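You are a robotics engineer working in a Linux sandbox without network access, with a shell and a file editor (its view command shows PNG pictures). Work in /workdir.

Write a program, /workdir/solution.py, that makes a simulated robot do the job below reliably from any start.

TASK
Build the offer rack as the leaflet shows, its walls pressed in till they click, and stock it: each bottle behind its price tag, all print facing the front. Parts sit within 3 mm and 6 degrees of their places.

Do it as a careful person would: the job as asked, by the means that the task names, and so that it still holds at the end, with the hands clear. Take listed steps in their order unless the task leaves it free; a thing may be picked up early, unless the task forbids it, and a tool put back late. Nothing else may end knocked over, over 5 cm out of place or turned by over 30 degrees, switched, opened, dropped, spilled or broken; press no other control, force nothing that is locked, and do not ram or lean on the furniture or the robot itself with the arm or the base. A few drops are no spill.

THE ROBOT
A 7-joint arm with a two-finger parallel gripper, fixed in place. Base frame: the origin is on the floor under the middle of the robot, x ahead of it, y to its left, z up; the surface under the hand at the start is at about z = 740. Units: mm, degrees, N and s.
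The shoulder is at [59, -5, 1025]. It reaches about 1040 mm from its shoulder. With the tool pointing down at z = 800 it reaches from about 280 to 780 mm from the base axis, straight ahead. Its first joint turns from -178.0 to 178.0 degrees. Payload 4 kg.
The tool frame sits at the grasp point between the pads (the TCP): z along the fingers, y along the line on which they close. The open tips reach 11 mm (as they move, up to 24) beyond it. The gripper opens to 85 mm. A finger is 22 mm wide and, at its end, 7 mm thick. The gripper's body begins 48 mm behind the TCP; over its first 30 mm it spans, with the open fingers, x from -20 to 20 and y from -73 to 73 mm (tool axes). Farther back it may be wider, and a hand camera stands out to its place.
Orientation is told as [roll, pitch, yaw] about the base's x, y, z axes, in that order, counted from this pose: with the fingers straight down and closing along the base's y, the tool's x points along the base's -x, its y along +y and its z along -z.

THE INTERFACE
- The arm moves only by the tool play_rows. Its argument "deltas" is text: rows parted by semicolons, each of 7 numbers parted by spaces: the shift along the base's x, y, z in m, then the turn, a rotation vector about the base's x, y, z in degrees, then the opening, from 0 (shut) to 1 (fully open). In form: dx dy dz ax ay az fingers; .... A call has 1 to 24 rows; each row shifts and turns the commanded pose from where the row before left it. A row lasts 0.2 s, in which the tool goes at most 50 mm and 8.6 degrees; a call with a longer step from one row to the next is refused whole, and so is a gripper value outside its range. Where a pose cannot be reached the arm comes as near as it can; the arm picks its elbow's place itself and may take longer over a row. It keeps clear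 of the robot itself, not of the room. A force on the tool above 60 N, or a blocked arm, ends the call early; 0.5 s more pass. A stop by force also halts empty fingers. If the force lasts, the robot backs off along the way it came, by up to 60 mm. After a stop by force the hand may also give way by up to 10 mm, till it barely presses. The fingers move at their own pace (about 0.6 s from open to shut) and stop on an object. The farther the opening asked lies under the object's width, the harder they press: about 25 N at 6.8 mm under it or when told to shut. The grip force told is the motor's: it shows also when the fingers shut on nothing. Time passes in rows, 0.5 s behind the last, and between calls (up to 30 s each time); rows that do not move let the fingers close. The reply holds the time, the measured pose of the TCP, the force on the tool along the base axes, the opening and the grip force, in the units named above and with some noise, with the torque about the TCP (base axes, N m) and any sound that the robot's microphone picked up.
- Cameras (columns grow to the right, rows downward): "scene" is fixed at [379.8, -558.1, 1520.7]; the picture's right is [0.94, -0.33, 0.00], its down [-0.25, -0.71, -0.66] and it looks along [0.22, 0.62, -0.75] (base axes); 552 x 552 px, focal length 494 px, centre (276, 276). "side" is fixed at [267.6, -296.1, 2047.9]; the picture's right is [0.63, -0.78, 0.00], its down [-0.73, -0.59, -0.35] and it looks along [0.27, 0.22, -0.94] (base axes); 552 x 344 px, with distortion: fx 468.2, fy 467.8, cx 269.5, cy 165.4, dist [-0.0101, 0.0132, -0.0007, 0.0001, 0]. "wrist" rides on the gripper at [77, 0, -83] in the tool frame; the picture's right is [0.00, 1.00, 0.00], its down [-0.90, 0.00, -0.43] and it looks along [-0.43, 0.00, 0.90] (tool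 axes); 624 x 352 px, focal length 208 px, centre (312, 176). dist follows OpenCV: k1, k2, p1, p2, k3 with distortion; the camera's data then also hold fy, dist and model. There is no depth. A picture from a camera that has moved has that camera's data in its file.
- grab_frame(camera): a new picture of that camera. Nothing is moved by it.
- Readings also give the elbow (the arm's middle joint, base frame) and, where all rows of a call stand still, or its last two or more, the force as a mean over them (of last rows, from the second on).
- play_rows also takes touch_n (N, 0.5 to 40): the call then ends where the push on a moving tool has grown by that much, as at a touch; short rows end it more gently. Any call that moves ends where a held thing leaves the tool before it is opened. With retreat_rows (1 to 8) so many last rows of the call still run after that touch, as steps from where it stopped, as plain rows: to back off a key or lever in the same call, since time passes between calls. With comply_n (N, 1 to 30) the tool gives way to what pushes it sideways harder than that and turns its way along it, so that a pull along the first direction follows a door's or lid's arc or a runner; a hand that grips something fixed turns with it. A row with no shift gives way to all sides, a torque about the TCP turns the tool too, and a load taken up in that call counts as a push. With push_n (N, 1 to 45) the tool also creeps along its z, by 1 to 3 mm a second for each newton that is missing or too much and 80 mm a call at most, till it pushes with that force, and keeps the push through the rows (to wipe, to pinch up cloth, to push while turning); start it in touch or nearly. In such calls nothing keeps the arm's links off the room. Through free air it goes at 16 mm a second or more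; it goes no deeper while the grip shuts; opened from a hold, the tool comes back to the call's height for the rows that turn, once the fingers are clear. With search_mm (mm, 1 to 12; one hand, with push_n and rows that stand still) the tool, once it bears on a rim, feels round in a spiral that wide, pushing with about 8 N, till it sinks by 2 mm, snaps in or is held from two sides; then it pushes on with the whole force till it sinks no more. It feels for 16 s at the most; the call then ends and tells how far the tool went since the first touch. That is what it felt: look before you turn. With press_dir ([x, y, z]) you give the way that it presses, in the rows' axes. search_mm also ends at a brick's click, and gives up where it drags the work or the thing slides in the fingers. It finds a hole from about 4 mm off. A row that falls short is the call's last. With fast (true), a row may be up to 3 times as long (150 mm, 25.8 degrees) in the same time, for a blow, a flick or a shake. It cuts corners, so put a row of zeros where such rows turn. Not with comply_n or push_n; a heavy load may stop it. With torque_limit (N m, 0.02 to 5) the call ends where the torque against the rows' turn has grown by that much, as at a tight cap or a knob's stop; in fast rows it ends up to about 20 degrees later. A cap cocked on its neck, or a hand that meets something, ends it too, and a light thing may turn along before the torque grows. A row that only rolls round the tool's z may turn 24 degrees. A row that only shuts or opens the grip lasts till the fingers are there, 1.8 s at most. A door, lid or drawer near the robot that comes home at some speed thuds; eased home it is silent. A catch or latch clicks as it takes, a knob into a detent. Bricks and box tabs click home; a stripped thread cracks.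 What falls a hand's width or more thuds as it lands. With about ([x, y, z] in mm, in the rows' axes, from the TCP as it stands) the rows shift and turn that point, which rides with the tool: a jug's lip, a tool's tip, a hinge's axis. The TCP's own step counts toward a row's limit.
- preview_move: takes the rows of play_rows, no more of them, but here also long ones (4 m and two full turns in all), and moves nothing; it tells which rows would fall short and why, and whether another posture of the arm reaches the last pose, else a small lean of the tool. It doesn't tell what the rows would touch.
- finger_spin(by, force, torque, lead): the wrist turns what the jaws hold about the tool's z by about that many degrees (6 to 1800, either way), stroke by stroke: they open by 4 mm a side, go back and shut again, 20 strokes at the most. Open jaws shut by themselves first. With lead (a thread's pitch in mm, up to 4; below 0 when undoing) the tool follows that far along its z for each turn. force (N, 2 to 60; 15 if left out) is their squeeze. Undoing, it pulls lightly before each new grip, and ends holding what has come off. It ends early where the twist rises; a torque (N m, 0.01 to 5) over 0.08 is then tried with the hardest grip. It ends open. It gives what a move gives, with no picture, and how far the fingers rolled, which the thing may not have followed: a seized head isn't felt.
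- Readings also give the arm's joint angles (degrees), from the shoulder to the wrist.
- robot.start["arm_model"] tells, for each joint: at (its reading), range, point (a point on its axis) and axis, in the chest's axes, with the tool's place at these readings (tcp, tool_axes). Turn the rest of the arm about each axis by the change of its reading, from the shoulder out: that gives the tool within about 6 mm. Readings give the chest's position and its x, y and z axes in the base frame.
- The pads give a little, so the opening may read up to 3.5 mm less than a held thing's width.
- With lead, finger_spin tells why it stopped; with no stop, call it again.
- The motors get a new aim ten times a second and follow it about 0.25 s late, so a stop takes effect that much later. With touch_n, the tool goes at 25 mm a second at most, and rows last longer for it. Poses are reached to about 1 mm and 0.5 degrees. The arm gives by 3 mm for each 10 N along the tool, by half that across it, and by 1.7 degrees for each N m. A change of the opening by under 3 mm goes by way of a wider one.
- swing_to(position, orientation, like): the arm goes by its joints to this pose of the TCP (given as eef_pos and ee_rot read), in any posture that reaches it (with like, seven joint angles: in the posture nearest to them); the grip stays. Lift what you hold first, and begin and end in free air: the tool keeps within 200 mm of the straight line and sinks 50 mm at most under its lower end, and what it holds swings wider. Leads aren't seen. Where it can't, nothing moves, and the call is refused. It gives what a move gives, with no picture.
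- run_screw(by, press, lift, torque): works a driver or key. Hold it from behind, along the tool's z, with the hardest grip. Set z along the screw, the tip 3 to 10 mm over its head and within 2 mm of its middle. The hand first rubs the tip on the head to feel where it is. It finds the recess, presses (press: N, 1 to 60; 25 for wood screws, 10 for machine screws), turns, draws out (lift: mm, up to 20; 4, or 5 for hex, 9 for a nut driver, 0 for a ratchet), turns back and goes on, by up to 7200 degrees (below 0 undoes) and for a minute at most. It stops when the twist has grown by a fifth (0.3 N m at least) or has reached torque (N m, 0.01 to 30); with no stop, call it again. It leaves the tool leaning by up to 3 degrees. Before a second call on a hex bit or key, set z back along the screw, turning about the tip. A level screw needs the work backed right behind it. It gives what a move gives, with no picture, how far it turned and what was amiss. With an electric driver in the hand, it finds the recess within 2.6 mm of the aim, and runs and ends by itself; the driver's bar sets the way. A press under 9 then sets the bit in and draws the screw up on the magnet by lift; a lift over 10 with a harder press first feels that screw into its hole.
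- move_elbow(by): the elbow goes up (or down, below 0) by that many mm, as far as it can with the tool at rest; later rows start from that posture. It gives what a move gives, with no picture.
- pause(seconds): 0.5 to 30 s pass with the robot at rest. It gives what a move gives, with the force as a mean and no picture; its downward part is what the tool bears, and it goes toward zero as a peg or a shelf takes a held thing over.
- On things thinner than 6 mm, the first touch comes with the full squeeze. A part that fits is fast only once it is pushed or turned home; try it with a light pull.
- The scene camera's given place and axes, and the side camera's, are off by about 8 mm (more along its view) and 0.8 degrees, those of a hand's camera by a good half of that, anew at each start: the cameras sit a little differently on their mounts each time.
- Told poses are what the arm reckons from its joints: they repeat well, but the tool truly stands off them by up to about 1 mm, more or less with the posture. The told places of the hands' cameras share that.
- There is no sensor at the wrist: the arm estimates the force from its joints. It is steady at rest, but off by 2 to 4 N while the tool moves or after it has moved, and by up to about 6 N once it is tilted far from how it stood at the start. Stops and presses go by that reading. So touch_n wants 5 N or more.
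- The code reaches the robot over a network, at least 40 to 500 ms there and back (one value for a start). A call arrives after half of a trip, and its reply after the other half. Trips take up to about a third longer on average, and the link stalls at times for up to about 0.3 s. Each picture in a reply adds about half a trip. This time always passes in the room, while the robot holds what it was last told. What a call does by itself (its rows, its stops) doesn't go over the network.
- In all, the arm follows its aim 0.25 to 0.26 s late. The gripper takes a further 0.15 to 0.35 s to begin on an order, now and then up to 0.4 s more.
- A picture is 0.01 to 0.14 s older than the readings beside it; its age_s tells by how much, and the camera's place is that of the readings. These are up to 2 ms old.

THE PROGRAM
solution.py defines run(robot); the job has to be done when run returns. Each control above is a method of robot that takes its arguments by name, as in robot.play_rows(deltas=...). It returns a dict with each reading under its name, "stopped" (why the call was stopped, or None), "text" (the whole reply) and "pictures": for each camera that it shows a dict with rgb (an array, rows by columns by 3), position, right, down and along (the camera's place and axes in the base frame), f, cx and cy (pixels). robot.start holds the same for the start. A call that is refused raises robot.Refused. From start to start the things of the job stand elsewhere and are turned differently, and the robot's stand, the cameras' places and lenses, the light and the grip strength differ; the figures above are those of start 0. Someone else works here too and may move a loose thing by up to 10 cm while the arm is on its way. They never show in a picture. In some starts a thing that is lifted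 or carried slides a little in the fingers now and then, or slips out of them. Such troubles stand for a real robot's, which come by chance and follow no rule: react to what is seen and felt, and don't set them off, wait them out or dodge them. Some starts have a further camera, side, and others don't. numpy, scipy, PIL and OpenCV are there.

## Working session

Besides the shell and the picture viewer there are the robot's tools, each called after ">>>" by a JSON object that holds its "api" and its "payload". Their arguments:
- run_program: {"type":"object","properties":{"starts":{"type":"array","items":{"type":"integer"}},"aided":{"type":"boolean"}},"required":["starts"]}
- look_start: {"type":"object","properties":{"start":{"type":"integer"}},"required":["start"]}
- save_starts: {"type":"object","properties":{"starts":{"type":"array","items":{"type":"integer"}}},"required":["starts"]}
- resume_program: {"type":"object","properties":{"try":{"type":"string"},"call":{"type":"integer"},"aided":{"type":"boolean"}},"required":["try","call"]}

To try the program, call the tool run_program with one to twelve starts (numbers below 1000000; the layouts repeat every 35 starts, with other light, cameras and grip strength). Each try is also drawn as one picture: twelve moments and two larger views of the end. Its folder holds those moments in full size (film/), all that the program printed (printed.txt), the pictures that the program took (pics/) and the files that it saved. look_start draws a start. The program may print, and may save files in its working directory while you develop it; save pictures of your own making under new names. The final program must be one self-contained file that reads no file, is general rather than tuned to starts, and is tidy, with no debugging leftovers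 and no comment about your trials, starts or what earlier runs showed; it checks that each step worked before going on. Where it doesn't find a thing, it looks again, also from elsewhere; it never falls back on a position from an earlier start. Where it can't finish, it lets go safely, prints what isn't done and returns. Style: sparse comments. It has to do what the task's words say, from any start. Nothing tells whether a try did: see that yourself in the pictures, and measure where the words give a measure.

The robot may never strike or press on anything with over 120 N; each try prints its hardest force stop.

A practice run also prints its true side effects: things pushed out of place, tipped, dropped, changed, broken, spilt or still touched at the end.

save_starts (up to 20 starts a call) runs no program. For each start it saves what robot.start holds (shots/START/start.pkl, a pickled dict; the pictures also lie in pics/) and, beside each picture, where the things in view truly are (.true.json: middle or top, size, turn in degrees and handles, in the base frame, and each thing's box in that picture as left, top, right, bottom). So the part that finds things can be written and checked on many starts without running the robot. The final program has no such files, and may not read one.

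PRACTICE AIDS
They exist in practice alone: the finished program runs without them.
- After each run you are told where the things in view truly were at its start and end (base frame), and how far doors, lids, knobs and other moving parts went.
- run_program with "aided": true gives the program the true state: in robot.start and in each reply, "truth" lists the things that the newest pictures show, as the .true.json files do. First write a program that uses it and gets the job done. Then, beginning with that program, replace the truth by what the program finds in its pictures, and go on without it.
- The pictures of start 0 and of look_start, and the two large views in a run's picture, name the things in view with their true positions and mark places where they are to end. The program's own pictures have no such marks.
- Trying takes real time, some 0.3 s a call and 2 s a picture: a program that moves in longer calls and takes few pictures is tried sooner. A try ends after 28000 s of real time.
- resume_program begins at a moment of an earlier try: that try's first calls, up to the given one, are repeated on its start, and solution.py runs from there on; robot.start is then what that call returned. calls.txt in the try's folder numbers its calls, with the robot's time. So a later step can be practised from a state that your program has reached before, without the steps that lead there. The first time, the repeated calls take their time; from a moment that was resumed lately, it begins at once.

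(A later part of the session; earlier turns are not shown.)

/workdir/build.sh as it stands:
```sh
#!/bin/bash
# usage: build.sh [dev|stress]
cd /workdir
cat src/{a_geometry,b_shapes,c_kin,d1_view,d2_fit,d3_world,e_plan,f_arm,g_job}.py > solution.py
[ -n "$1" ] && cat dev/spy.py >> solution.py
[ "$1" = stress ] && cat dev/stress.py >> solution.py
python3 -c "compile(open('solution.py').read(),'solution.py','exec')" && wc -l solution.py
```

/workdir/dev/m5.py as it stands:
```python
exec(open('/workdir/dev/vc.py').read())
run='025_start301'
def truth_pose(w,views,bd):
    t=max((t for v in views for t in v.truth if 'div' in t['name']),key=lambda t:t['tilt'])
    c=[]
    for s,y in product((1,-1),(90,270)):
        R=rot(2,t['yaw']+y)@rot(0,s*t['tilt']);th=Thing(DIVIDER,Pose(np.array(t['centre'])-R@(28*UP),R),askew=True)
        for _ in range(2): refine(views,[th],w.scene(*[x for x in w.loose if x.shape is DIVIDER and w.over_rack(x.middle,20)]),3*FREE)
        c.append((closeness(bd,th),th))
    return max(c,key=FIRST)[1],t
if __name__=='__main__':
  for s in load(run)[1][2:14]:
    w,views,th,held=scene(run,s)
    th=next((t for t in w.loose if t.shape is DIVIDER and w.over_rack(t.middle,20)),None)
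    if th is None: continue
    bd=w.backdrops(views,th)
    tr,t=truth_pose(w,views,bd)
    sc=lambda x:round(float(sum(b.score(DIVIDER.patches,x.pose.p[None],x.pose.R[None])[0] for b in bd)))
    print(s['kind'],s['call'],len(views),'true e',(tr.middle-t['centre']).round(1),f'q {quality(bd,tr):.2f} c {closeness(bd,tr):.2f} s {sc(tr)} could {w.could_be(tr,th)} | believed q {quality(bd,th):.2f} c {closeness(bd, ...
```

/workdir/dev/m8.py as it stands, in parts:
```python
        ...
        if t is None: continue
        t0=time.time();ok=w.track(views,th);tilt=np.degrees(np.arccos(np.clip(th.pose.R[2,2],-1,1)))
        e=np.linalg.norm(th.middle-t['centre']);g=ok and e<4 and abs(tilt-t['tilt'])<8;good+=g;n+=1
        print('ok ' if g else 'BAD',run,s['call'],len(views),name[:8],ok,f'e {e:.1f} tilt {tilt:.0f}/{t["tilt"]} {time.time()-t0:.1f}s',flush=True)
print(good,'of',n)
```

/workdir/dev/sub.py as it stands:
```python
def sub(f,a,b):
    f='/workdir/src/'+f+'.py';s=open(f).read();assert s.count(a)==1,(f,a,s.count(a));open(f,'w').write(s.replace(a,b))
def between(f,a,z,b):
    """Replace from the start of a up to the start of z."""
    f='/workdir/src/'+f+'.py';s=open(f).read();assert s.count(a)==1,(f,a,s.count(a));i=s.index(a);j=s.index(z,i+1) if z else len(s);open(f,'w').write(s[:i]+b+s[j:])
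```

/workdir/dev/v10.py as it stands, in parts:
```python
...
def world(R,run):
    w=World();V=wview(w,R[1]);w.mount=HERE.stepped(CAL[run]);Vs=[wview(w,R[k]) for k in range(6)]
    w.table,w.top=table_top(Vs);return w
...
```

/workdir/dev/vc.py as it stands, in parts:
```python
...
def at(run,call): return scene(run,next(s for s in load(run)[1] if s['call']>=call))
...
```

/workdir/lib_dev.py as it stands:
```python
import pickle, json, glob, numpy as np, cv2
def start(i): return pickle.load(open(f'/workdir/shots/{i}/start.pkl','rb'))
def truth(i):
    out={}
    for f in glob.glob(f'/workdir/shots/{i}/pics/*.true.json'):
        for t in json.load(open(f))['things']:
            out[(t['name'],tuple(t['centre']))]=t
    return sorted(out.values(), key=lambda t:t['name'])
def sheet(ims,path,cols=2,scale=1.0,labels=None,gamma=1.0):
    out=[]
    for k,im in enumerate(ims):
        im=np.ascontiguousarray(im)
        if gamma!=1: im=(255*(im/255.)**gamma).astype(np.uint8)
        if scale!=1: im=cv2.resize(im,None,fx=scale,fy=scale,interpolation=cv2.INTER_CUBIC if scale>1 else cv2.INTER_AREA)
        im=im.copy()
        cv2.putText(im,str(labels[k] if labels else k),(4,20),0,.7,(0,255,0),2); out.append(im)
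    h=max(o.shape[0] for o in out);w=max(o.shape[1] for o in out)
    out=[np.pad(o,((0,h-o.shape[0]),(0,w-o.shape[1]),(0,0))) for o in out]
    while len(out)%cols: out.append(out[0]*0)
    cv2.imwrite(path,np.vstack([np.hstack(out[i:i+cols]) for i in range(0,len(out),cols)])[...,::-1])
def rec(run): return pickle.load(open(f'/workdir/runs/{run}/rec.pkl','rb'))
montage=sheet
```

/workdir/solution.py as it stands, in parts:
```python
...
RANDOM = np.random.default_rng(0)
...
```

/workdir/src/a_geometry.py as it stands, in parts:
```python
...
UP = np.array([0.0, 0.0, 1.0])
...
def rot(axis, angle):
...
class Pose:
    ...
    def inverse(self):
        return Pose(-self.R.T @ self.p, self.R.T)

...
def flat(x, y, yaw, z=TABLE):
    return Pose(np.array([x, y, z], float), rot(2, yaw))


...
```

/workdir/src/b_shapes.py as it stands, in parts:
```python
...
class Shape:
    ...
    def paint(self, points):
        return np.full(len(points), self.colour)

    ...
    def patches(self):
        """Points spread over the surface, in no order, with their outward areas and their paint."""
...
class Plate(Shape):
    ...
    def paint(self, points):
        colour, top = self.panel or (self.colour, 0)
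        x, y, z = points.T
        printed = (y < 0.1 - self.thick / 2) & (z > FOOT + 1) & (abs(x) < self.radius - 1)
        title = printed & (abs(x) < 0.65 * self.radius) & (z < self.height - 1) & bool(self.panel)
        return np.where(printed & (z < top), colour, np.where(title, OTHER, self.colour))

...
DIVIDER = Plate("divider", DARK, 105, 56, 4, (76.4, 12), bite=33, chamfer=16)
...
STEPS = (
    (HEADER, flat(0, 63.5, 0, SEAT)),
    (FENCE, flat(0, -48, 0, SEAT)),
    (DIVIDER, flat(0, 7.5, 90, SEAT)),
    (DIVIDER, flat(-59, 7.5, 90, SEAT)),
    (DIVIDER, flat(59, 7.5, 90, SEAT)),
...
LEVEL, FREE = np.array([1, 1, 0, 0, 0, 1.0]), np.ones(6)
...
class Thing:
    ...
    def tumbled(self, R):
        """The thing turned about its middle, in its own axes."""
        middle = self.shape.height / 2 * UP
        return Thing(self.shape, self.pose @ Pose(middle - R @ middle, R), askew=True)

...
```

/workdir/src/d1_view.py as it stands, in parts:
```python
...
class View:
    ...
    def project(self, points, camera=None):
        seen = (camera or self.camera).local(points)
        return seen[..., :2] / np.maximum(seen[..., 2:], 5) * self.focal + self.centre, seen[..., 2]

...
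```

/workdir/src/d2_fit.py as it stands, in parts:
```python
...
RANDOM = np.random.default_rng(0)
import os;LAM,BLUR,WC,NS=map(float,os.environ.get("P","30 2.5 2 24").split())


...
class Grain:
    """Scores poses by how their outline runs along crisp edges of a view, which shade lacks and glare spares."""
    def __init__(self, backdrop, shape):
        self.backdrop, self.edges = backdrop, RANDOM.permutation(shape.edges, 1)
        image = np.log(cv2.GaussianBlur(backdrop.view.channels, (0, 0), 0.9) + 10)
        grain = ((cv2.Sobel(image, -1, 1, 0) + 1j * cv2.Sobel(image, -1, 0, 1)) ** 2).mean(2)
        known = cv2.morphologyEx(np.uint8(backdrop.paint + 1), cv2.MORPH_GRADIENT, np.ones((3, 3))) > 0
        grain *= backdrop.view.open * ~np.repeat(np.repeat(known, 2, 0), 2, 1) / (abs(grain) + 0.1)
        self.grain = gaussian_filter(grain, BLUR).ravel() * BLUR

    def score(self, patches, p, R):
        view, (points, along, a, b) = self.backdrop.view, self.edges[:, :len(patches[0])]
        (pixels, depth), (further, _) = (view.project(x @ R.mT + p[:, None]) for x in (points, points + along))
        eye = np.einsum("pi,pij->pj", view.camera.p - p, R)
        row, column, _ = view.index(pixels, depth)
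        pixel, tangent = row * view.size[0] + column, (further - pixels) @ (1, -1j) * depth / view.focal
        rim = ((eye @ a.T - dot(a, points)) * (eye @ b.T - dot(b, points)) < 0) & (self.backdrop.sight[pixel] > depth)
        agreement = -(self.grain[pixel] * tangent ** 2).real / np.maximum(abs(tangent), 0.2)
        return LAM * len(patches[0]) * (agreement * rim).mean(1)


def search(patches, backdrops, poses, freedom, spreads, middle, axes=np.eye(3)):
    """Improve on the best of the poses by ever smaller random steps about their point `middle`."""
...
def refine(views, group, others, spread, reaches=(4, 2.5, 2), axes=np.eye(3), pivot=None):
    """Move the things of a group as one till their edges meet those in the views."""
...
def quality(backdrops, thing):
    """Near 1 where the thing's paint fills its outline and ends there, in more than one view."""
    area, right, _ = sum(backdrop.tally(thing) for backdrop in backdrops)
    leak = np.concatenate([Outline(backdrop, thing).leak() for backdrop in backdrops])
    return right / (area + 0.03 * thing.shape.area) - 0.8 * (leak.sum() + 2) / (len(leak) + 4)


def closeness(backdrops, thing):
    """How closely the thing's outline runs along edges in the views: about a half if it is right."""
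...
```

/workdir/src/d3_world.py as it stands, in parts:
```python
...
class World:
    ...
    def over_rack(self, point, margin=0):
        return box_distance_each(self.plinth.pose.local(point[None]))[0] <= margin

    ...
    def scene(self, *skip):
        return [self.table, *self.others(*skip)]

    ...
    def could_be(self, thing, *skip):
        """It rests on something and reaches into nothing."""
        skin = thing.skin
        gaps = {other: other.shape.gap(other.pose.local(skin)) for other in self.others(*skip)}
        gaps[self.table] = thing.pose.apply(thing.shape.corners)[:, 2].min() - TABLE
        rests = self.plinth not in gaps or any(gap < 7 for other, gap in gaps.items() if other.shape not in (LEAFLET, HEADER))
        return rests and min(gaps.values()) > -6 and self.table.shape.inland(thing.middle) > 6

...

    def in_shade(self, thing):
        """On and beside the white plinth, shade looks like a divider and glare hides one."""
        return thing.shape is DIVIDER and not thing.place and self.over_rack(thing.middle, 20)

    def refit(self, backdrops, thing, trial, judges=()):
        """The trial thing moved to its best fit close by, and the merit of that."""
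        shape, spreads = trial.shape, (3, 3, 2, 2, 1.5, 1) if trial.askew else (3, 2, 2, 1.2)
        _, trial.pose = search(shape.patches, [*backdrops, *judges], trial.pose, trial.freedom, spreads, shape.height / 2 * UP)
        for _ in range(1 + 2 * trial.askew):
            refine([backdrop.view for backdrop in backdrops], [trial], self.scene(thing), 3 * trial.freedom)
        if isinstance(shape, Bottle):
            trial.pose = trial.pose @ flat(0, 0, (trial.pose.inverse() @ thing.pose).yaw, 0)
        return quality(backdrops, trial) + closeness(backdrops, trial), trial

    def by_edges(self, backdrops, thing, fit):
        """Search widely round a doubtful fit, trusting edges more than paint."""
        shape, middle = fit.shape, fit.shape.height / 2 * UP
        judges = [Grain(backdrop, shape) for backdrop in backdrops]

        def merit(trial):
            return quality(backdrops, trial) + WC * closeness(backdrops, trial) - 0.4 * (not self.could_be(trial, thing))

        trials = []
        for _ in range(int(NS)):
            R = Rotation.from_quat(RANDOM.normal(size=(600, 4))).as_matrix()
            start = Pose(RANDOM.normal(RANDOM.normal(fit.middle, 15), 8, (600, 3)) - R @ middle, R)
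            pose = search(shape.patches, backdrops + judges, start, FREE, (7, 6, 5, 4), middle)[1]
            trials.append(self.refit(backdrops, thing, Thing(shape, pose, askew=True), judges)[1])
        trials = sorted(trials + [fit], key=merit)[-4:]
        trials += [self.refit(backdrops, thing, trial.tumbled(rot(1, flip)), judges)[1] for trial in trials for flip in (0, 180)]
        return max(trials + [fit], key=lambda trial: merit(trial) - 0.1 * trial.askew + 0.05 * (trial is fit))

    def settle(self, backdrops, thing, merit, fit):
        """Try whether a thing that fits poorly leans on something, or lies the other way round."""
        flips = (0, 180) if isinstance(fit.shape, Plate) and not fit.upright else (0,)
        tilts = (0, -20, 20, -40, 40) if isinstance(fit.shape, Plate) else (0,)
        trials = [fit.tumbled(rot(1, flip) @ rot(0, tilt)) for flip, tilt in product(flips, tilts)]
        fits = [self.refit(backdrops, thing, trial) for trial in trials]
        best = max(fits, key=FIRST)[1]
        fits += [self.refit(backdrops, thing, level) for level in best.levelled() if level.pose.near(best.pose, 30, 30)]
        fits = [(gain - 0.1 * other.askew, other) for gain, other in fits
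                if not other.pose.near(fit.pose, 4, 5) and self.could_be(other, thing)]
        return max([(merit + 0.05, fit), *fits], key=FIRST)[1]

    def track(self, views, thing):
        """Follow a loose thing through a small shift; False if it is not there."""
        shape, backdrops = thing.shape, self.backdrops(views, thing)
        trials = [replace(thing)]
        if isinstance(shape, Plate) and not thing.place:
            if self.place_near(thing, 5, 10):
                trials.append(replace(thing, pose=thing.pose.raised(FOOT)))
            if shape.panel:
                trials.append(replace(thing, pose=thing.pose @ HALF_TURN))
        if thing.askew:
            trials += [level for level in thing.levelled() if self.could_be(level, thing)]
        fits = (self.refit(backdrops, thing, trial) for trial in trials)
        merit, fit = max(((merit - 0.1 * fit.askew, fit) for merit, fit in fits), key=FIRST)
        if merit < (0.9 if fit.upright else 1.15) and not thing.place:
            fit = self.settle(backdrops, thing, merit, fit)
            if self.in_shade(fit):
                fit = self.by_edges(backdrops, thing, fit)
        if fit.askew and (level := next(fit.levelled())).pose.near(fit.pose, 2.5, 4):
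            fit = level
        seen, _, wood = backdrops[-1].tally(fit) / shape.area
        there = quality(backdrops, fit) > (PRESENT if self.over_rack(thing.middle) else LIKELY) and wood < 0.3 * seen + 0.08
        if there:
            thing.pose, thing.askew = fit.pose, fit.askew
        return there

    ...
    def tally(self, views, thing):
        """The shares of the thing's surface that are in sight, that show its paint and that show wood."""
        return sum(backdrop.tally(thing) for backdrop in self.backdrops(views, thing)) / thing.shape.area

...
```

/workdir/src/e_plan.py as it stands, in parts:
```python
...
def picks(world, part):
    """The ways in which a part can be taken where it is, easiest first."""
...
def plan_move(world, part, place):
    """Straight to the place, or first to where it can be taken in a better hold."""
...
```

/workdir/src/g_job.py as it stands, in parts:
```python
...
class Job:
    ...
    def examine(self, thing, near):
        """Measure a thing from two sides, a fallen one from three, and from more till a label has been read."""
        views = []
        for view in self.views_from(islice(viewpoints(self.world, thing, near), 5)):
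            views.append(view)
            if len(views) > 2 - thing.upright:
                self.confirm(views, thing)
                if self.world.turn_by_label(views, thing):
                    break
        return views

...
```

```bash
cd /workdir && rm -rf src_t1 src_t2 && cp -r src src_t1 && cp -r src src_t2 && sed -i 's/if self.in_shade(fit):/if isinstance(shape, Plate) and (not fit.upright or self.in_shade(fit)):/' src_t1/d3_world.py && sed -i 's/if self.in_shade(fit):/if isinstance(shape, Bottle) and not fit.upright:/' src_t2/d3_world.py; export OMP_NUM_THREADS=1; timeout 570 python3 dev/m8.py src_t1 bottle 017 018 019 020 021 022 024 > /tmp/o1 2>&1 & timeout 570 python3 dev/m8.py src_t1 bottle 026 > /tmp/o2 2>&1; wait; grep -v "^ok" /tmp/o1; echo; grep -v "^ok" /tmp/o2; wc -l /tmp/o1 /tmp/o2
```

```text
BAD 017_start132 431 2 front fe False e 205.1 tilt 69/0 4.0s
BAD 017_start135 199 2 divider False e 158.9 tilt 95/22 3.7s
BAD 017_start135 218 2 divider True e 3.2 tilt 136/22 3.6s
BAD 017_start135 231 2 divider False e 118.3 tilt 21/90 3.8s
BAD 021_start189 188 4 divider False e 1.1 tilt 95/95 7.2s
164 of 169

BAD 026_start259 507 3 lutein p True e 2.9 tilt 100/90 0.1s
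BAD 026_start270 292 3 divider False e 852.3 tilt 81/95 5.3s
BAD 026_start270 316 3 divider False e 851.8 tilt 74/95 5.5s
75 of 78
  170 /tmp/o1
   79 /tmp/o2
  249 total
```

```bash
cd /workdir && cp src_t1/d3_world.py src/ && rm -rf src_t1 src_t2 && python3 - <<'EOF'
s=open('dev/m8.py').read()
s=s.replace("t0=time.time();ok=w.track(views,th)","t0=time.time();QC=[];oq=quality\n        def quality(b,x): q=oq(b,x);QC[:]=[q,b,x];return q\n        ok=w.track(views,th);quality=oq;qc=f'q {QC[0]:.2f} c {closeness(*QC[1:]):.2f} wood {(lambda a:a[2]/(a[0]+1))(QC[1][-1].tally(QC[2])):.2f}'")
s=s.replace("{time.time()-t0:.1f}s'","{time.time()-t0:.1f}s',qc")
open('dev/m8.py','w').write(s)
EOF
export OMP_NUM_THREADS=1; timeout 570 python3 dev/m8.py src bottle 017_start132 017_start135 021_start189 026_start270 > /tmp/o1 2>&1 & timeout 570 python3 dev/m8.py src bottle 025 019_start148 018_start142 > /tmp/o2 2>&1; wait; cat /tmp/o1 /tmp/o2
```

```text
ok  017_start132 86 2 front fe True e 1.0 tilt 97/98 0.1s q 0.75 c 0.51 wood 0.00
ok  017_start132 95 3 front fe True e 1.1 tilt 97/98 0.1s q 0.78 c 0.52 wood 0.00
BAD 017_start132 431 2 front fe False e 205.1 tilt 69/0 4.1s q 0.16 c 0.07 wood 0.00
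BAD 017_start135 148 2 divider True e 23.1 tilt 95/60 4.2s q 0.48 c 0.25 wood 0.00
ok  017_start135 161 3 divider True e 1.5 tilt 59/60 5.7s q 0.47 c 0.33 wood 0.00
ok  017_start135 185 2 divider True e 1.5 tilt 37/38 3.9s q 0.56 c 0.43 wood 0.00
BAD 017_start135 199 2 divider False e 158.9 tilt 95/22 4.2s q 0.15 c 0.13 wood 0.43
BAD 017_start135 218 2 divider True e 4.6 tilt 136/22 3.9s q 0.49 c 0.40 wood 0.00
BAD 017_start135 231 2 divider False e 118.3 tilt 21/90 4.1s q -0.01 c 0.02 wood 1.00
ok  017_start135 248 2 divider True e 0.9 tilt 90/90 3.9s q 0.43 c 0.44 wood 0.00
ok  017_start135 259 3 divider True e 1.0 tilt 90/90 5.8s q 0.49 c 0.44 wood 0.00
ok  017_start135 420 2 iron pri True e 1.6 tilt 100/100 0.1s q 0.85 c 0.59 wood 0.01
ok  017_start135 429 3 iron pri True e 1.4 tilt 100/100 0.1s q 0.88 c 0.59 wood 0.01
ok  017_start135 482 2 iron pri True e 0.8 tilt 101/100 3.8s q 0.70 c 0.48 wood 0.04
ok  017_start135 492 3 iron pri True e 0.9 tilt 101/100 5.7s q 0.73 c 0.50 wood 0.02
ok  021_start189 176 3 divider True e 1.1 tilt 95/95 0.1s q 0.75 c 0.51 wood 0.01
BAD 021_start189 188 4 divider False e 1.1 tilt 95/95 7.0s q 0.56 c 0.39 wood 0.62
ok  021_start189 212 3 divider True e 1.5 tilt 95/95 0.0s q 0.78 c 0.49 wood 0.01
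ok  021_start189 233 3 divider True e 1.5 tilt 95/95 0.1s q 0.75 c 0.49 wood 0.01
ok  021_start189 246 4 divider True e 1.9 tilt 96/95 7.3s q 0.78 c 0.51 wood 0.00
ok  021_start189 277 3 divider True e 1.4 tilt 95/95 0.1s q 0.76 c 0.53 wood 0.01
ok  021_start189 290 4 divider True e 1.5 tilt 95/95 0.1s q 0.78 c 0.51 wood 0.00
BAD 026_start270 292 3 divider False e 852.3 tilt 81/95 5.9s q 0.25 c 0.51 wood 0.00
BAD 026_start270 316 3 divider False e 851.8 tilt 74/95 5.6s q 0.18 c 0.48 wood 0.00
16 of 24
ok  018_start142 112 2 divider True e 0.6 tilt 81/79 3.9s q 0.68 c 0.32 wood 0.00
ok  018_start142 125 3 divider True e 0.3 tilt 81/79 5.8s q 0.75 c 0.33 wood 0.01
ok  018_start142 147 2 divider True e 0.4 tilt 81/79 3.7s q 0.68 c 0.35 wood 0.00
ok  018_start142 159 3 divider True e 0.2 tilt 81/79 5.7s q 0.73 c 0.35 wood 0.00
ok  018_start142 181 2 divider True e 0.8 tilt 81/79 4.0s q 0.67 c 0.33 wood 0.00
ok  018_start142 194 3 divider True e 0.3 tilt 81/79 5.8s q 0.74 c 0.34 wood 0.00
ok  018_start142 216 2 divider True e 0.6 tilt 81/79 4.0s q 0.65 c 0.32 wood 0.00
ok  018_start142 228 3 divider True e 0.1 tilt 80/79 5.7s q 0.74 c 0.35 wood 0.00
ok  018_start142 256 2 divider True e 1.4 tilt 82/81 3.8s q 0.66 c 0.34 wood 0.00
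ok  018_start142 264 2 divider True e 1.0 tilt 95/95 3.9s q 0.67 c 0.42 wood 0.00
ok  018_start142 281 2 divider True e 0.9 tilt 95/95 0.0s q 0.71 c 0.48 wood 0.00
ok  018_start142 292 3 divider True e 0.9 tilt 95/95 0.1s q 0.75 c 0.47 wood 0.00
ok  019_start148 293 3 lutein p True e 1.4 tilt 101/100 5.1s q 0.75 c 0.43 wood 0.04
ok  019_start148 314 3 lutein p True e 1.4 tilt 100/100 5.3s q 0.73 c 0.46 wood 0.04
ok  019_start148 338 3 lutein p True e 1.2 tilt 101/100 5.4s q 0.74 c 0.44 wood 0.04
ok  019_start148 359 3 lutein p True e 1.3 tilt 101/100 5.3s q 0.73 c 0.47 wood 0.01
ok  019_start148 383 3 lutein p True e 1.7 tilt 103/100 5.3s q 0.76 c 0.42 wood 0.04
BAD 019_start148 404 3 lutein p False e 39.5 tilt 94/100 0.4s q -0.04 c 0.07 wood 0.78
ok  019_start148 428 3 lutein p True e 1.7 tilt 102/100 5.6s q 0.77 c 0.44 wood 0.04
ok  019_start148 449 3 lutein p True e 1.3 tilt 99/100 4.8s q 0.74 c 0.47 wood 0.03
ok  019_start148 473 3 lutein p True e 1.1 tilt 100/100 5.0s q 0.72 c 0.46 wood 0.03
ok  019_start148 483 4 lutein p True e 1.1 tilt 100/100 6.9s q 0.74 c 0.45 wood 0.01
ok  019_start148 534 2 lutein p True e 1.0 tilt 0/0 3.2s q 0.68 c 0.49 wood 0.00
ok  019_start148 551 3 lutein p True e 1.2 tilt 100/100 0.2s q 0.81 c 0.48 wood 0.00
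ok  025_start301 44 3 divider True e 1.1 tilt 109/108 5.3s q 0.58 c 0.35 wood 0.00
BAD 025_start301 61 3 divider False e 125.5 tilt 57/0 0.4s q 0.20 c 0.05 wood 0.09
BAD 025_start301 81 2 divider True e 7.9 tilt 119/112 3.7s q 0.48 c 0.39 wood 0.00
ok  025_start301 85 3 divider True e 0.8 tilt 114/112 5.4s q 0.48 c 0.32 wood 0.00
BAD 025_start301 106 2 divider True e 8.6 tilt 122/112 3.5s q 0.47 c 0.39 wood 0.00
ok  025_start301 111 3 divider True e 1.3 tilt 113/112 5.6s q 0.53 c 0.39 wood 0.00
BAD 025_start301 133 2 divider True e 8.1 tilt 120/112 3.9s q 0.45 c 0.35 wood 0.00
ok  025_start301 138 3 divider True e 1.5 tilt 113/112 5.7s q 0.52 c 0.37 wood 0.00
BAD 025_start301 160 2 divider True e 8.0 tilt 121/112 3.7s q 0.43 c 0.33 wood 0.00
ok  025_start301 165 3 divider True e 1.5 tilt 112/112 5.1s q 0.46 c 0.34 wood 0.00
BAD 025_start301 186 2 divider True e 8.2 tilt 121/112 3.5s q 0.46 c 0.39 wood 0.00
ok  025_start301 191 3 divider True e 1.3 tilt 113/112 4.8s q 0.55 c 0.39 wood 0.00
29 of 36
```

```bash
cd /workdir && cat > /tmp/e4.py <<'EOF'
exec(open('/workdir/dev/sub.py').read())
sub('d2_fit','import os;LAM,BLUR,WC,NS=map(float,os.environ.get("P","30 2.5 2 24").split())\n','')
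sub('d2_fit','gaussian_filter(grain, BLUR).ravel() * BLUR','gaussian_filter(grain, 2.5).ravel()')
sub('d2_fit','return LAM * len(patches[0])','return 75 * len(patches[0])')
sub('d2_fit','view.project(x @ R.mT + p[:, None])','view.project(x @ R.swapaxes(1, 2) + p[:, None])')
between('d3_world','    def refit(self','    def settle(self','''    def refit(self, backdrops, thing, trial, grains=()):
        """The trial thing moved to its best fit close by, and the merit of that."""
        shape, spreads = trial.shape, (3, 3, 2, 2, 1.5, 1) if trial.askew else (3, 2, 2, 1.2)
        _, trial.pose = search(shape.patches, [*backdrops, *grains], trial.pose, trial.freedom, spreads, shape.height / 2 * UP)
        for _ in range(1 + 2 * trial.askew):
            refine([backdrop.view for backdrop in backdrops], [trial], self.scene(thing), 3 * trial.freedom)
        if isinstance(shape, Bottle):
            trial.pose = trial.pose @ flat(0, 0, (trial.pose.inverse() @ thing.pose).yaw, 0)
        return quality(backdrops, trial) + closeness(backdrops, trial), trial

''')
sub('d3_world','''    def track(self, views, thing):''','''    def by_edges(self, backdrops, thing, fit):
        """Search widely round a doubtful fit, trusting edges more than paint."""
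        def merit(trial):
            return quality(backdrops, trial) + 2 * closeness(backdrops, trial) - 0.4 * (not self.could_be(trial, thing))

        shape, middle = fit.shape, fit.shape.height / 2 * UP
        grains, trials = [Grain(backdrop, shape) for backdrop in backdrops], [fit]
        for centre in RANDOM.normal(fit.middle, 15, (24, 3)):
            R = Rotation.from_quat(RANDOM.normal(size=(600, 4))).as_matrix()
            starts = Pose(RANDOM.normal(centre, 8, (600, 3)) - R @ middle, R)
            _, pose = search(shape.patches, backdrops + grains, starts, FREE, (7, 6, 5, 4), middle)
            trials.append(self.refit(backdrops, thing, Thing(shape, pose, askew=True), grains)[1])
        for trial, flip in product(sorted(trials, key=merit)[-4:], (0, 180)):
            trials.append(self.refit(backdrops, thing, trial.tumbled(rot(1, flip)), grains)[1])
        return max(trials, key=lambda trial: merit(trial) - 0.1 * trial.askew + 0.05 * (trial is fit))

    def in_shade(self, thing):
        """On and beside the white plinth, shade looks like a divider."""
        return thing.shape is DIVIDER and self.over_rack(thing.middle, 20)

    def track(self, views, thing):''')
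between('d3_world','''    def in_shade(self, thing):
        """On and beside the white plinth, shade looks like a divider and glare''','    def refit(self','')
sub('g_job','''            if len(views) > 2 - thing.upright:
''','''            if len(views) >= (2 if thing.upright and not self.world.in_shade(thing) else 3):
''')
sub('g_job','a fallen one from three, and','a fallen or dim one from three, and')
EOF
python3 /tmp/e4.py; diff -r src src_old10 | grep -c '^[<>]'; sed -n '/def track(self/,/return there/p' src/d3_world.py; cat > dev/m9.py <<'EOF'
__name__='x'
exec(open('/workdir/dev/m5.py').read())
for call in (44,85):
    w,views,th,held=at(run,call);print(w.track(views,th))
    t0=time.time();m=plan_move(w,th,STEPS[3][1])
    print(m.cost,m.pick and (m.pick.cost,m.pick.by_foot,m.pick.entry.lean),m.pedestal and m.pedestal.shape.name,m.stroke,time.time()-t0,[(round(p.cost,1),p.by_foot) for p in picks(w,th)[:4]])
EOF
OMP_NUM_THREADS=1 python3 dev/m9.py
```

```text
105
    def track(self, views, thing):
        """Follow a loose thing through a small shift; False if it is not there."""
        shape, backdrops = thing.shape, self.backdrops(views, thing)
        trials = [replace(thing)]
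        if isinstance(shape, Plate) and not thing.place:
            if self.place_near(thing, 5, 10):
                trials.append(replace(thing, pose=thing.pose.raised(FOOT)))
            if shape.panel:
                trials.append(replace(thing, pose=thing.pose @ HALF_TURN))
        if thing.askew:
            trials += [level for level in thing.levelled() if self.could_be(level, thing)]
        fits = (self.refit(backdrops, thing, trial) for trial in trials)
        merit, fit = max(((merit - 0.1 * fit.askew, fit) for merit, fit in fits), key=FIRST)
        if merit < (0.9 if fit.upright else 1.15) and not thing.place:
            fit = self.settle(backdrops, thing, merit, fit)
            if isinstance(shape, Plate) and (not fit.upright or self.in_shade(fit)):
                fit = self.by_edges(backdrops, thing, fit)
        if fit.askew and (level := next(fit.levelled())).pose.near(fit.pose, 2.5, 4):
            fit = level
        seen, _, wood = backdrops[-1].tally(fit) / shape.area
        there = quality(backdrops, fit) > (PRESENT if self.over_rack(thing.middle) else LIKELY) and wood < 0.3 * seen + 0.08
        if there:
            thing.pose, thing.askew = fit.pose, fit.askew
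        return there
True
3.8417618502444215 (np.float64(0.2464241974654504), True, 16.570497644970363) lutein bottle None 0.6095969676971436 [(np.float64(0.2), True), (np.float64(9.0), True)]
True
4.047268772953708 (np.float64(0.7534863151582138), True, 23.611476866417544) lutein bottle None 0.6590762138366699 [(np.float64(0.8), True)]
```

```bash
cd /workdir && ./build.sh stress && cat dev/fk.sh; (OMP_NUM_THREADS=1 nohup nice -n 19 python3 dev/fake.py > /tmp/fake_new.txt 2>&1 &)
```

```text
2598 solution.py
#!/bin/bash
cd /workdir; export OMP_NUM_THREADS=1; python3 dev/fake.py $(seq 0 2 34) > /tmp/fa.txt 2>&1 & python3 dev/fake.py $(seq 1 2 34) >/tmp/fb.txt 2>&1; wait; cat /tmp/fa.txt /tmp/fb.txt | grep -v 'rack is built' | sort -n | cut -c1-220 > /tmp/fake_$1.txt; cat /tmp/fake_$1.txt; awk '{r+=$11;c+=$13}END{print r/NR,c/NR}' /tmp/fake_$1.txt
```

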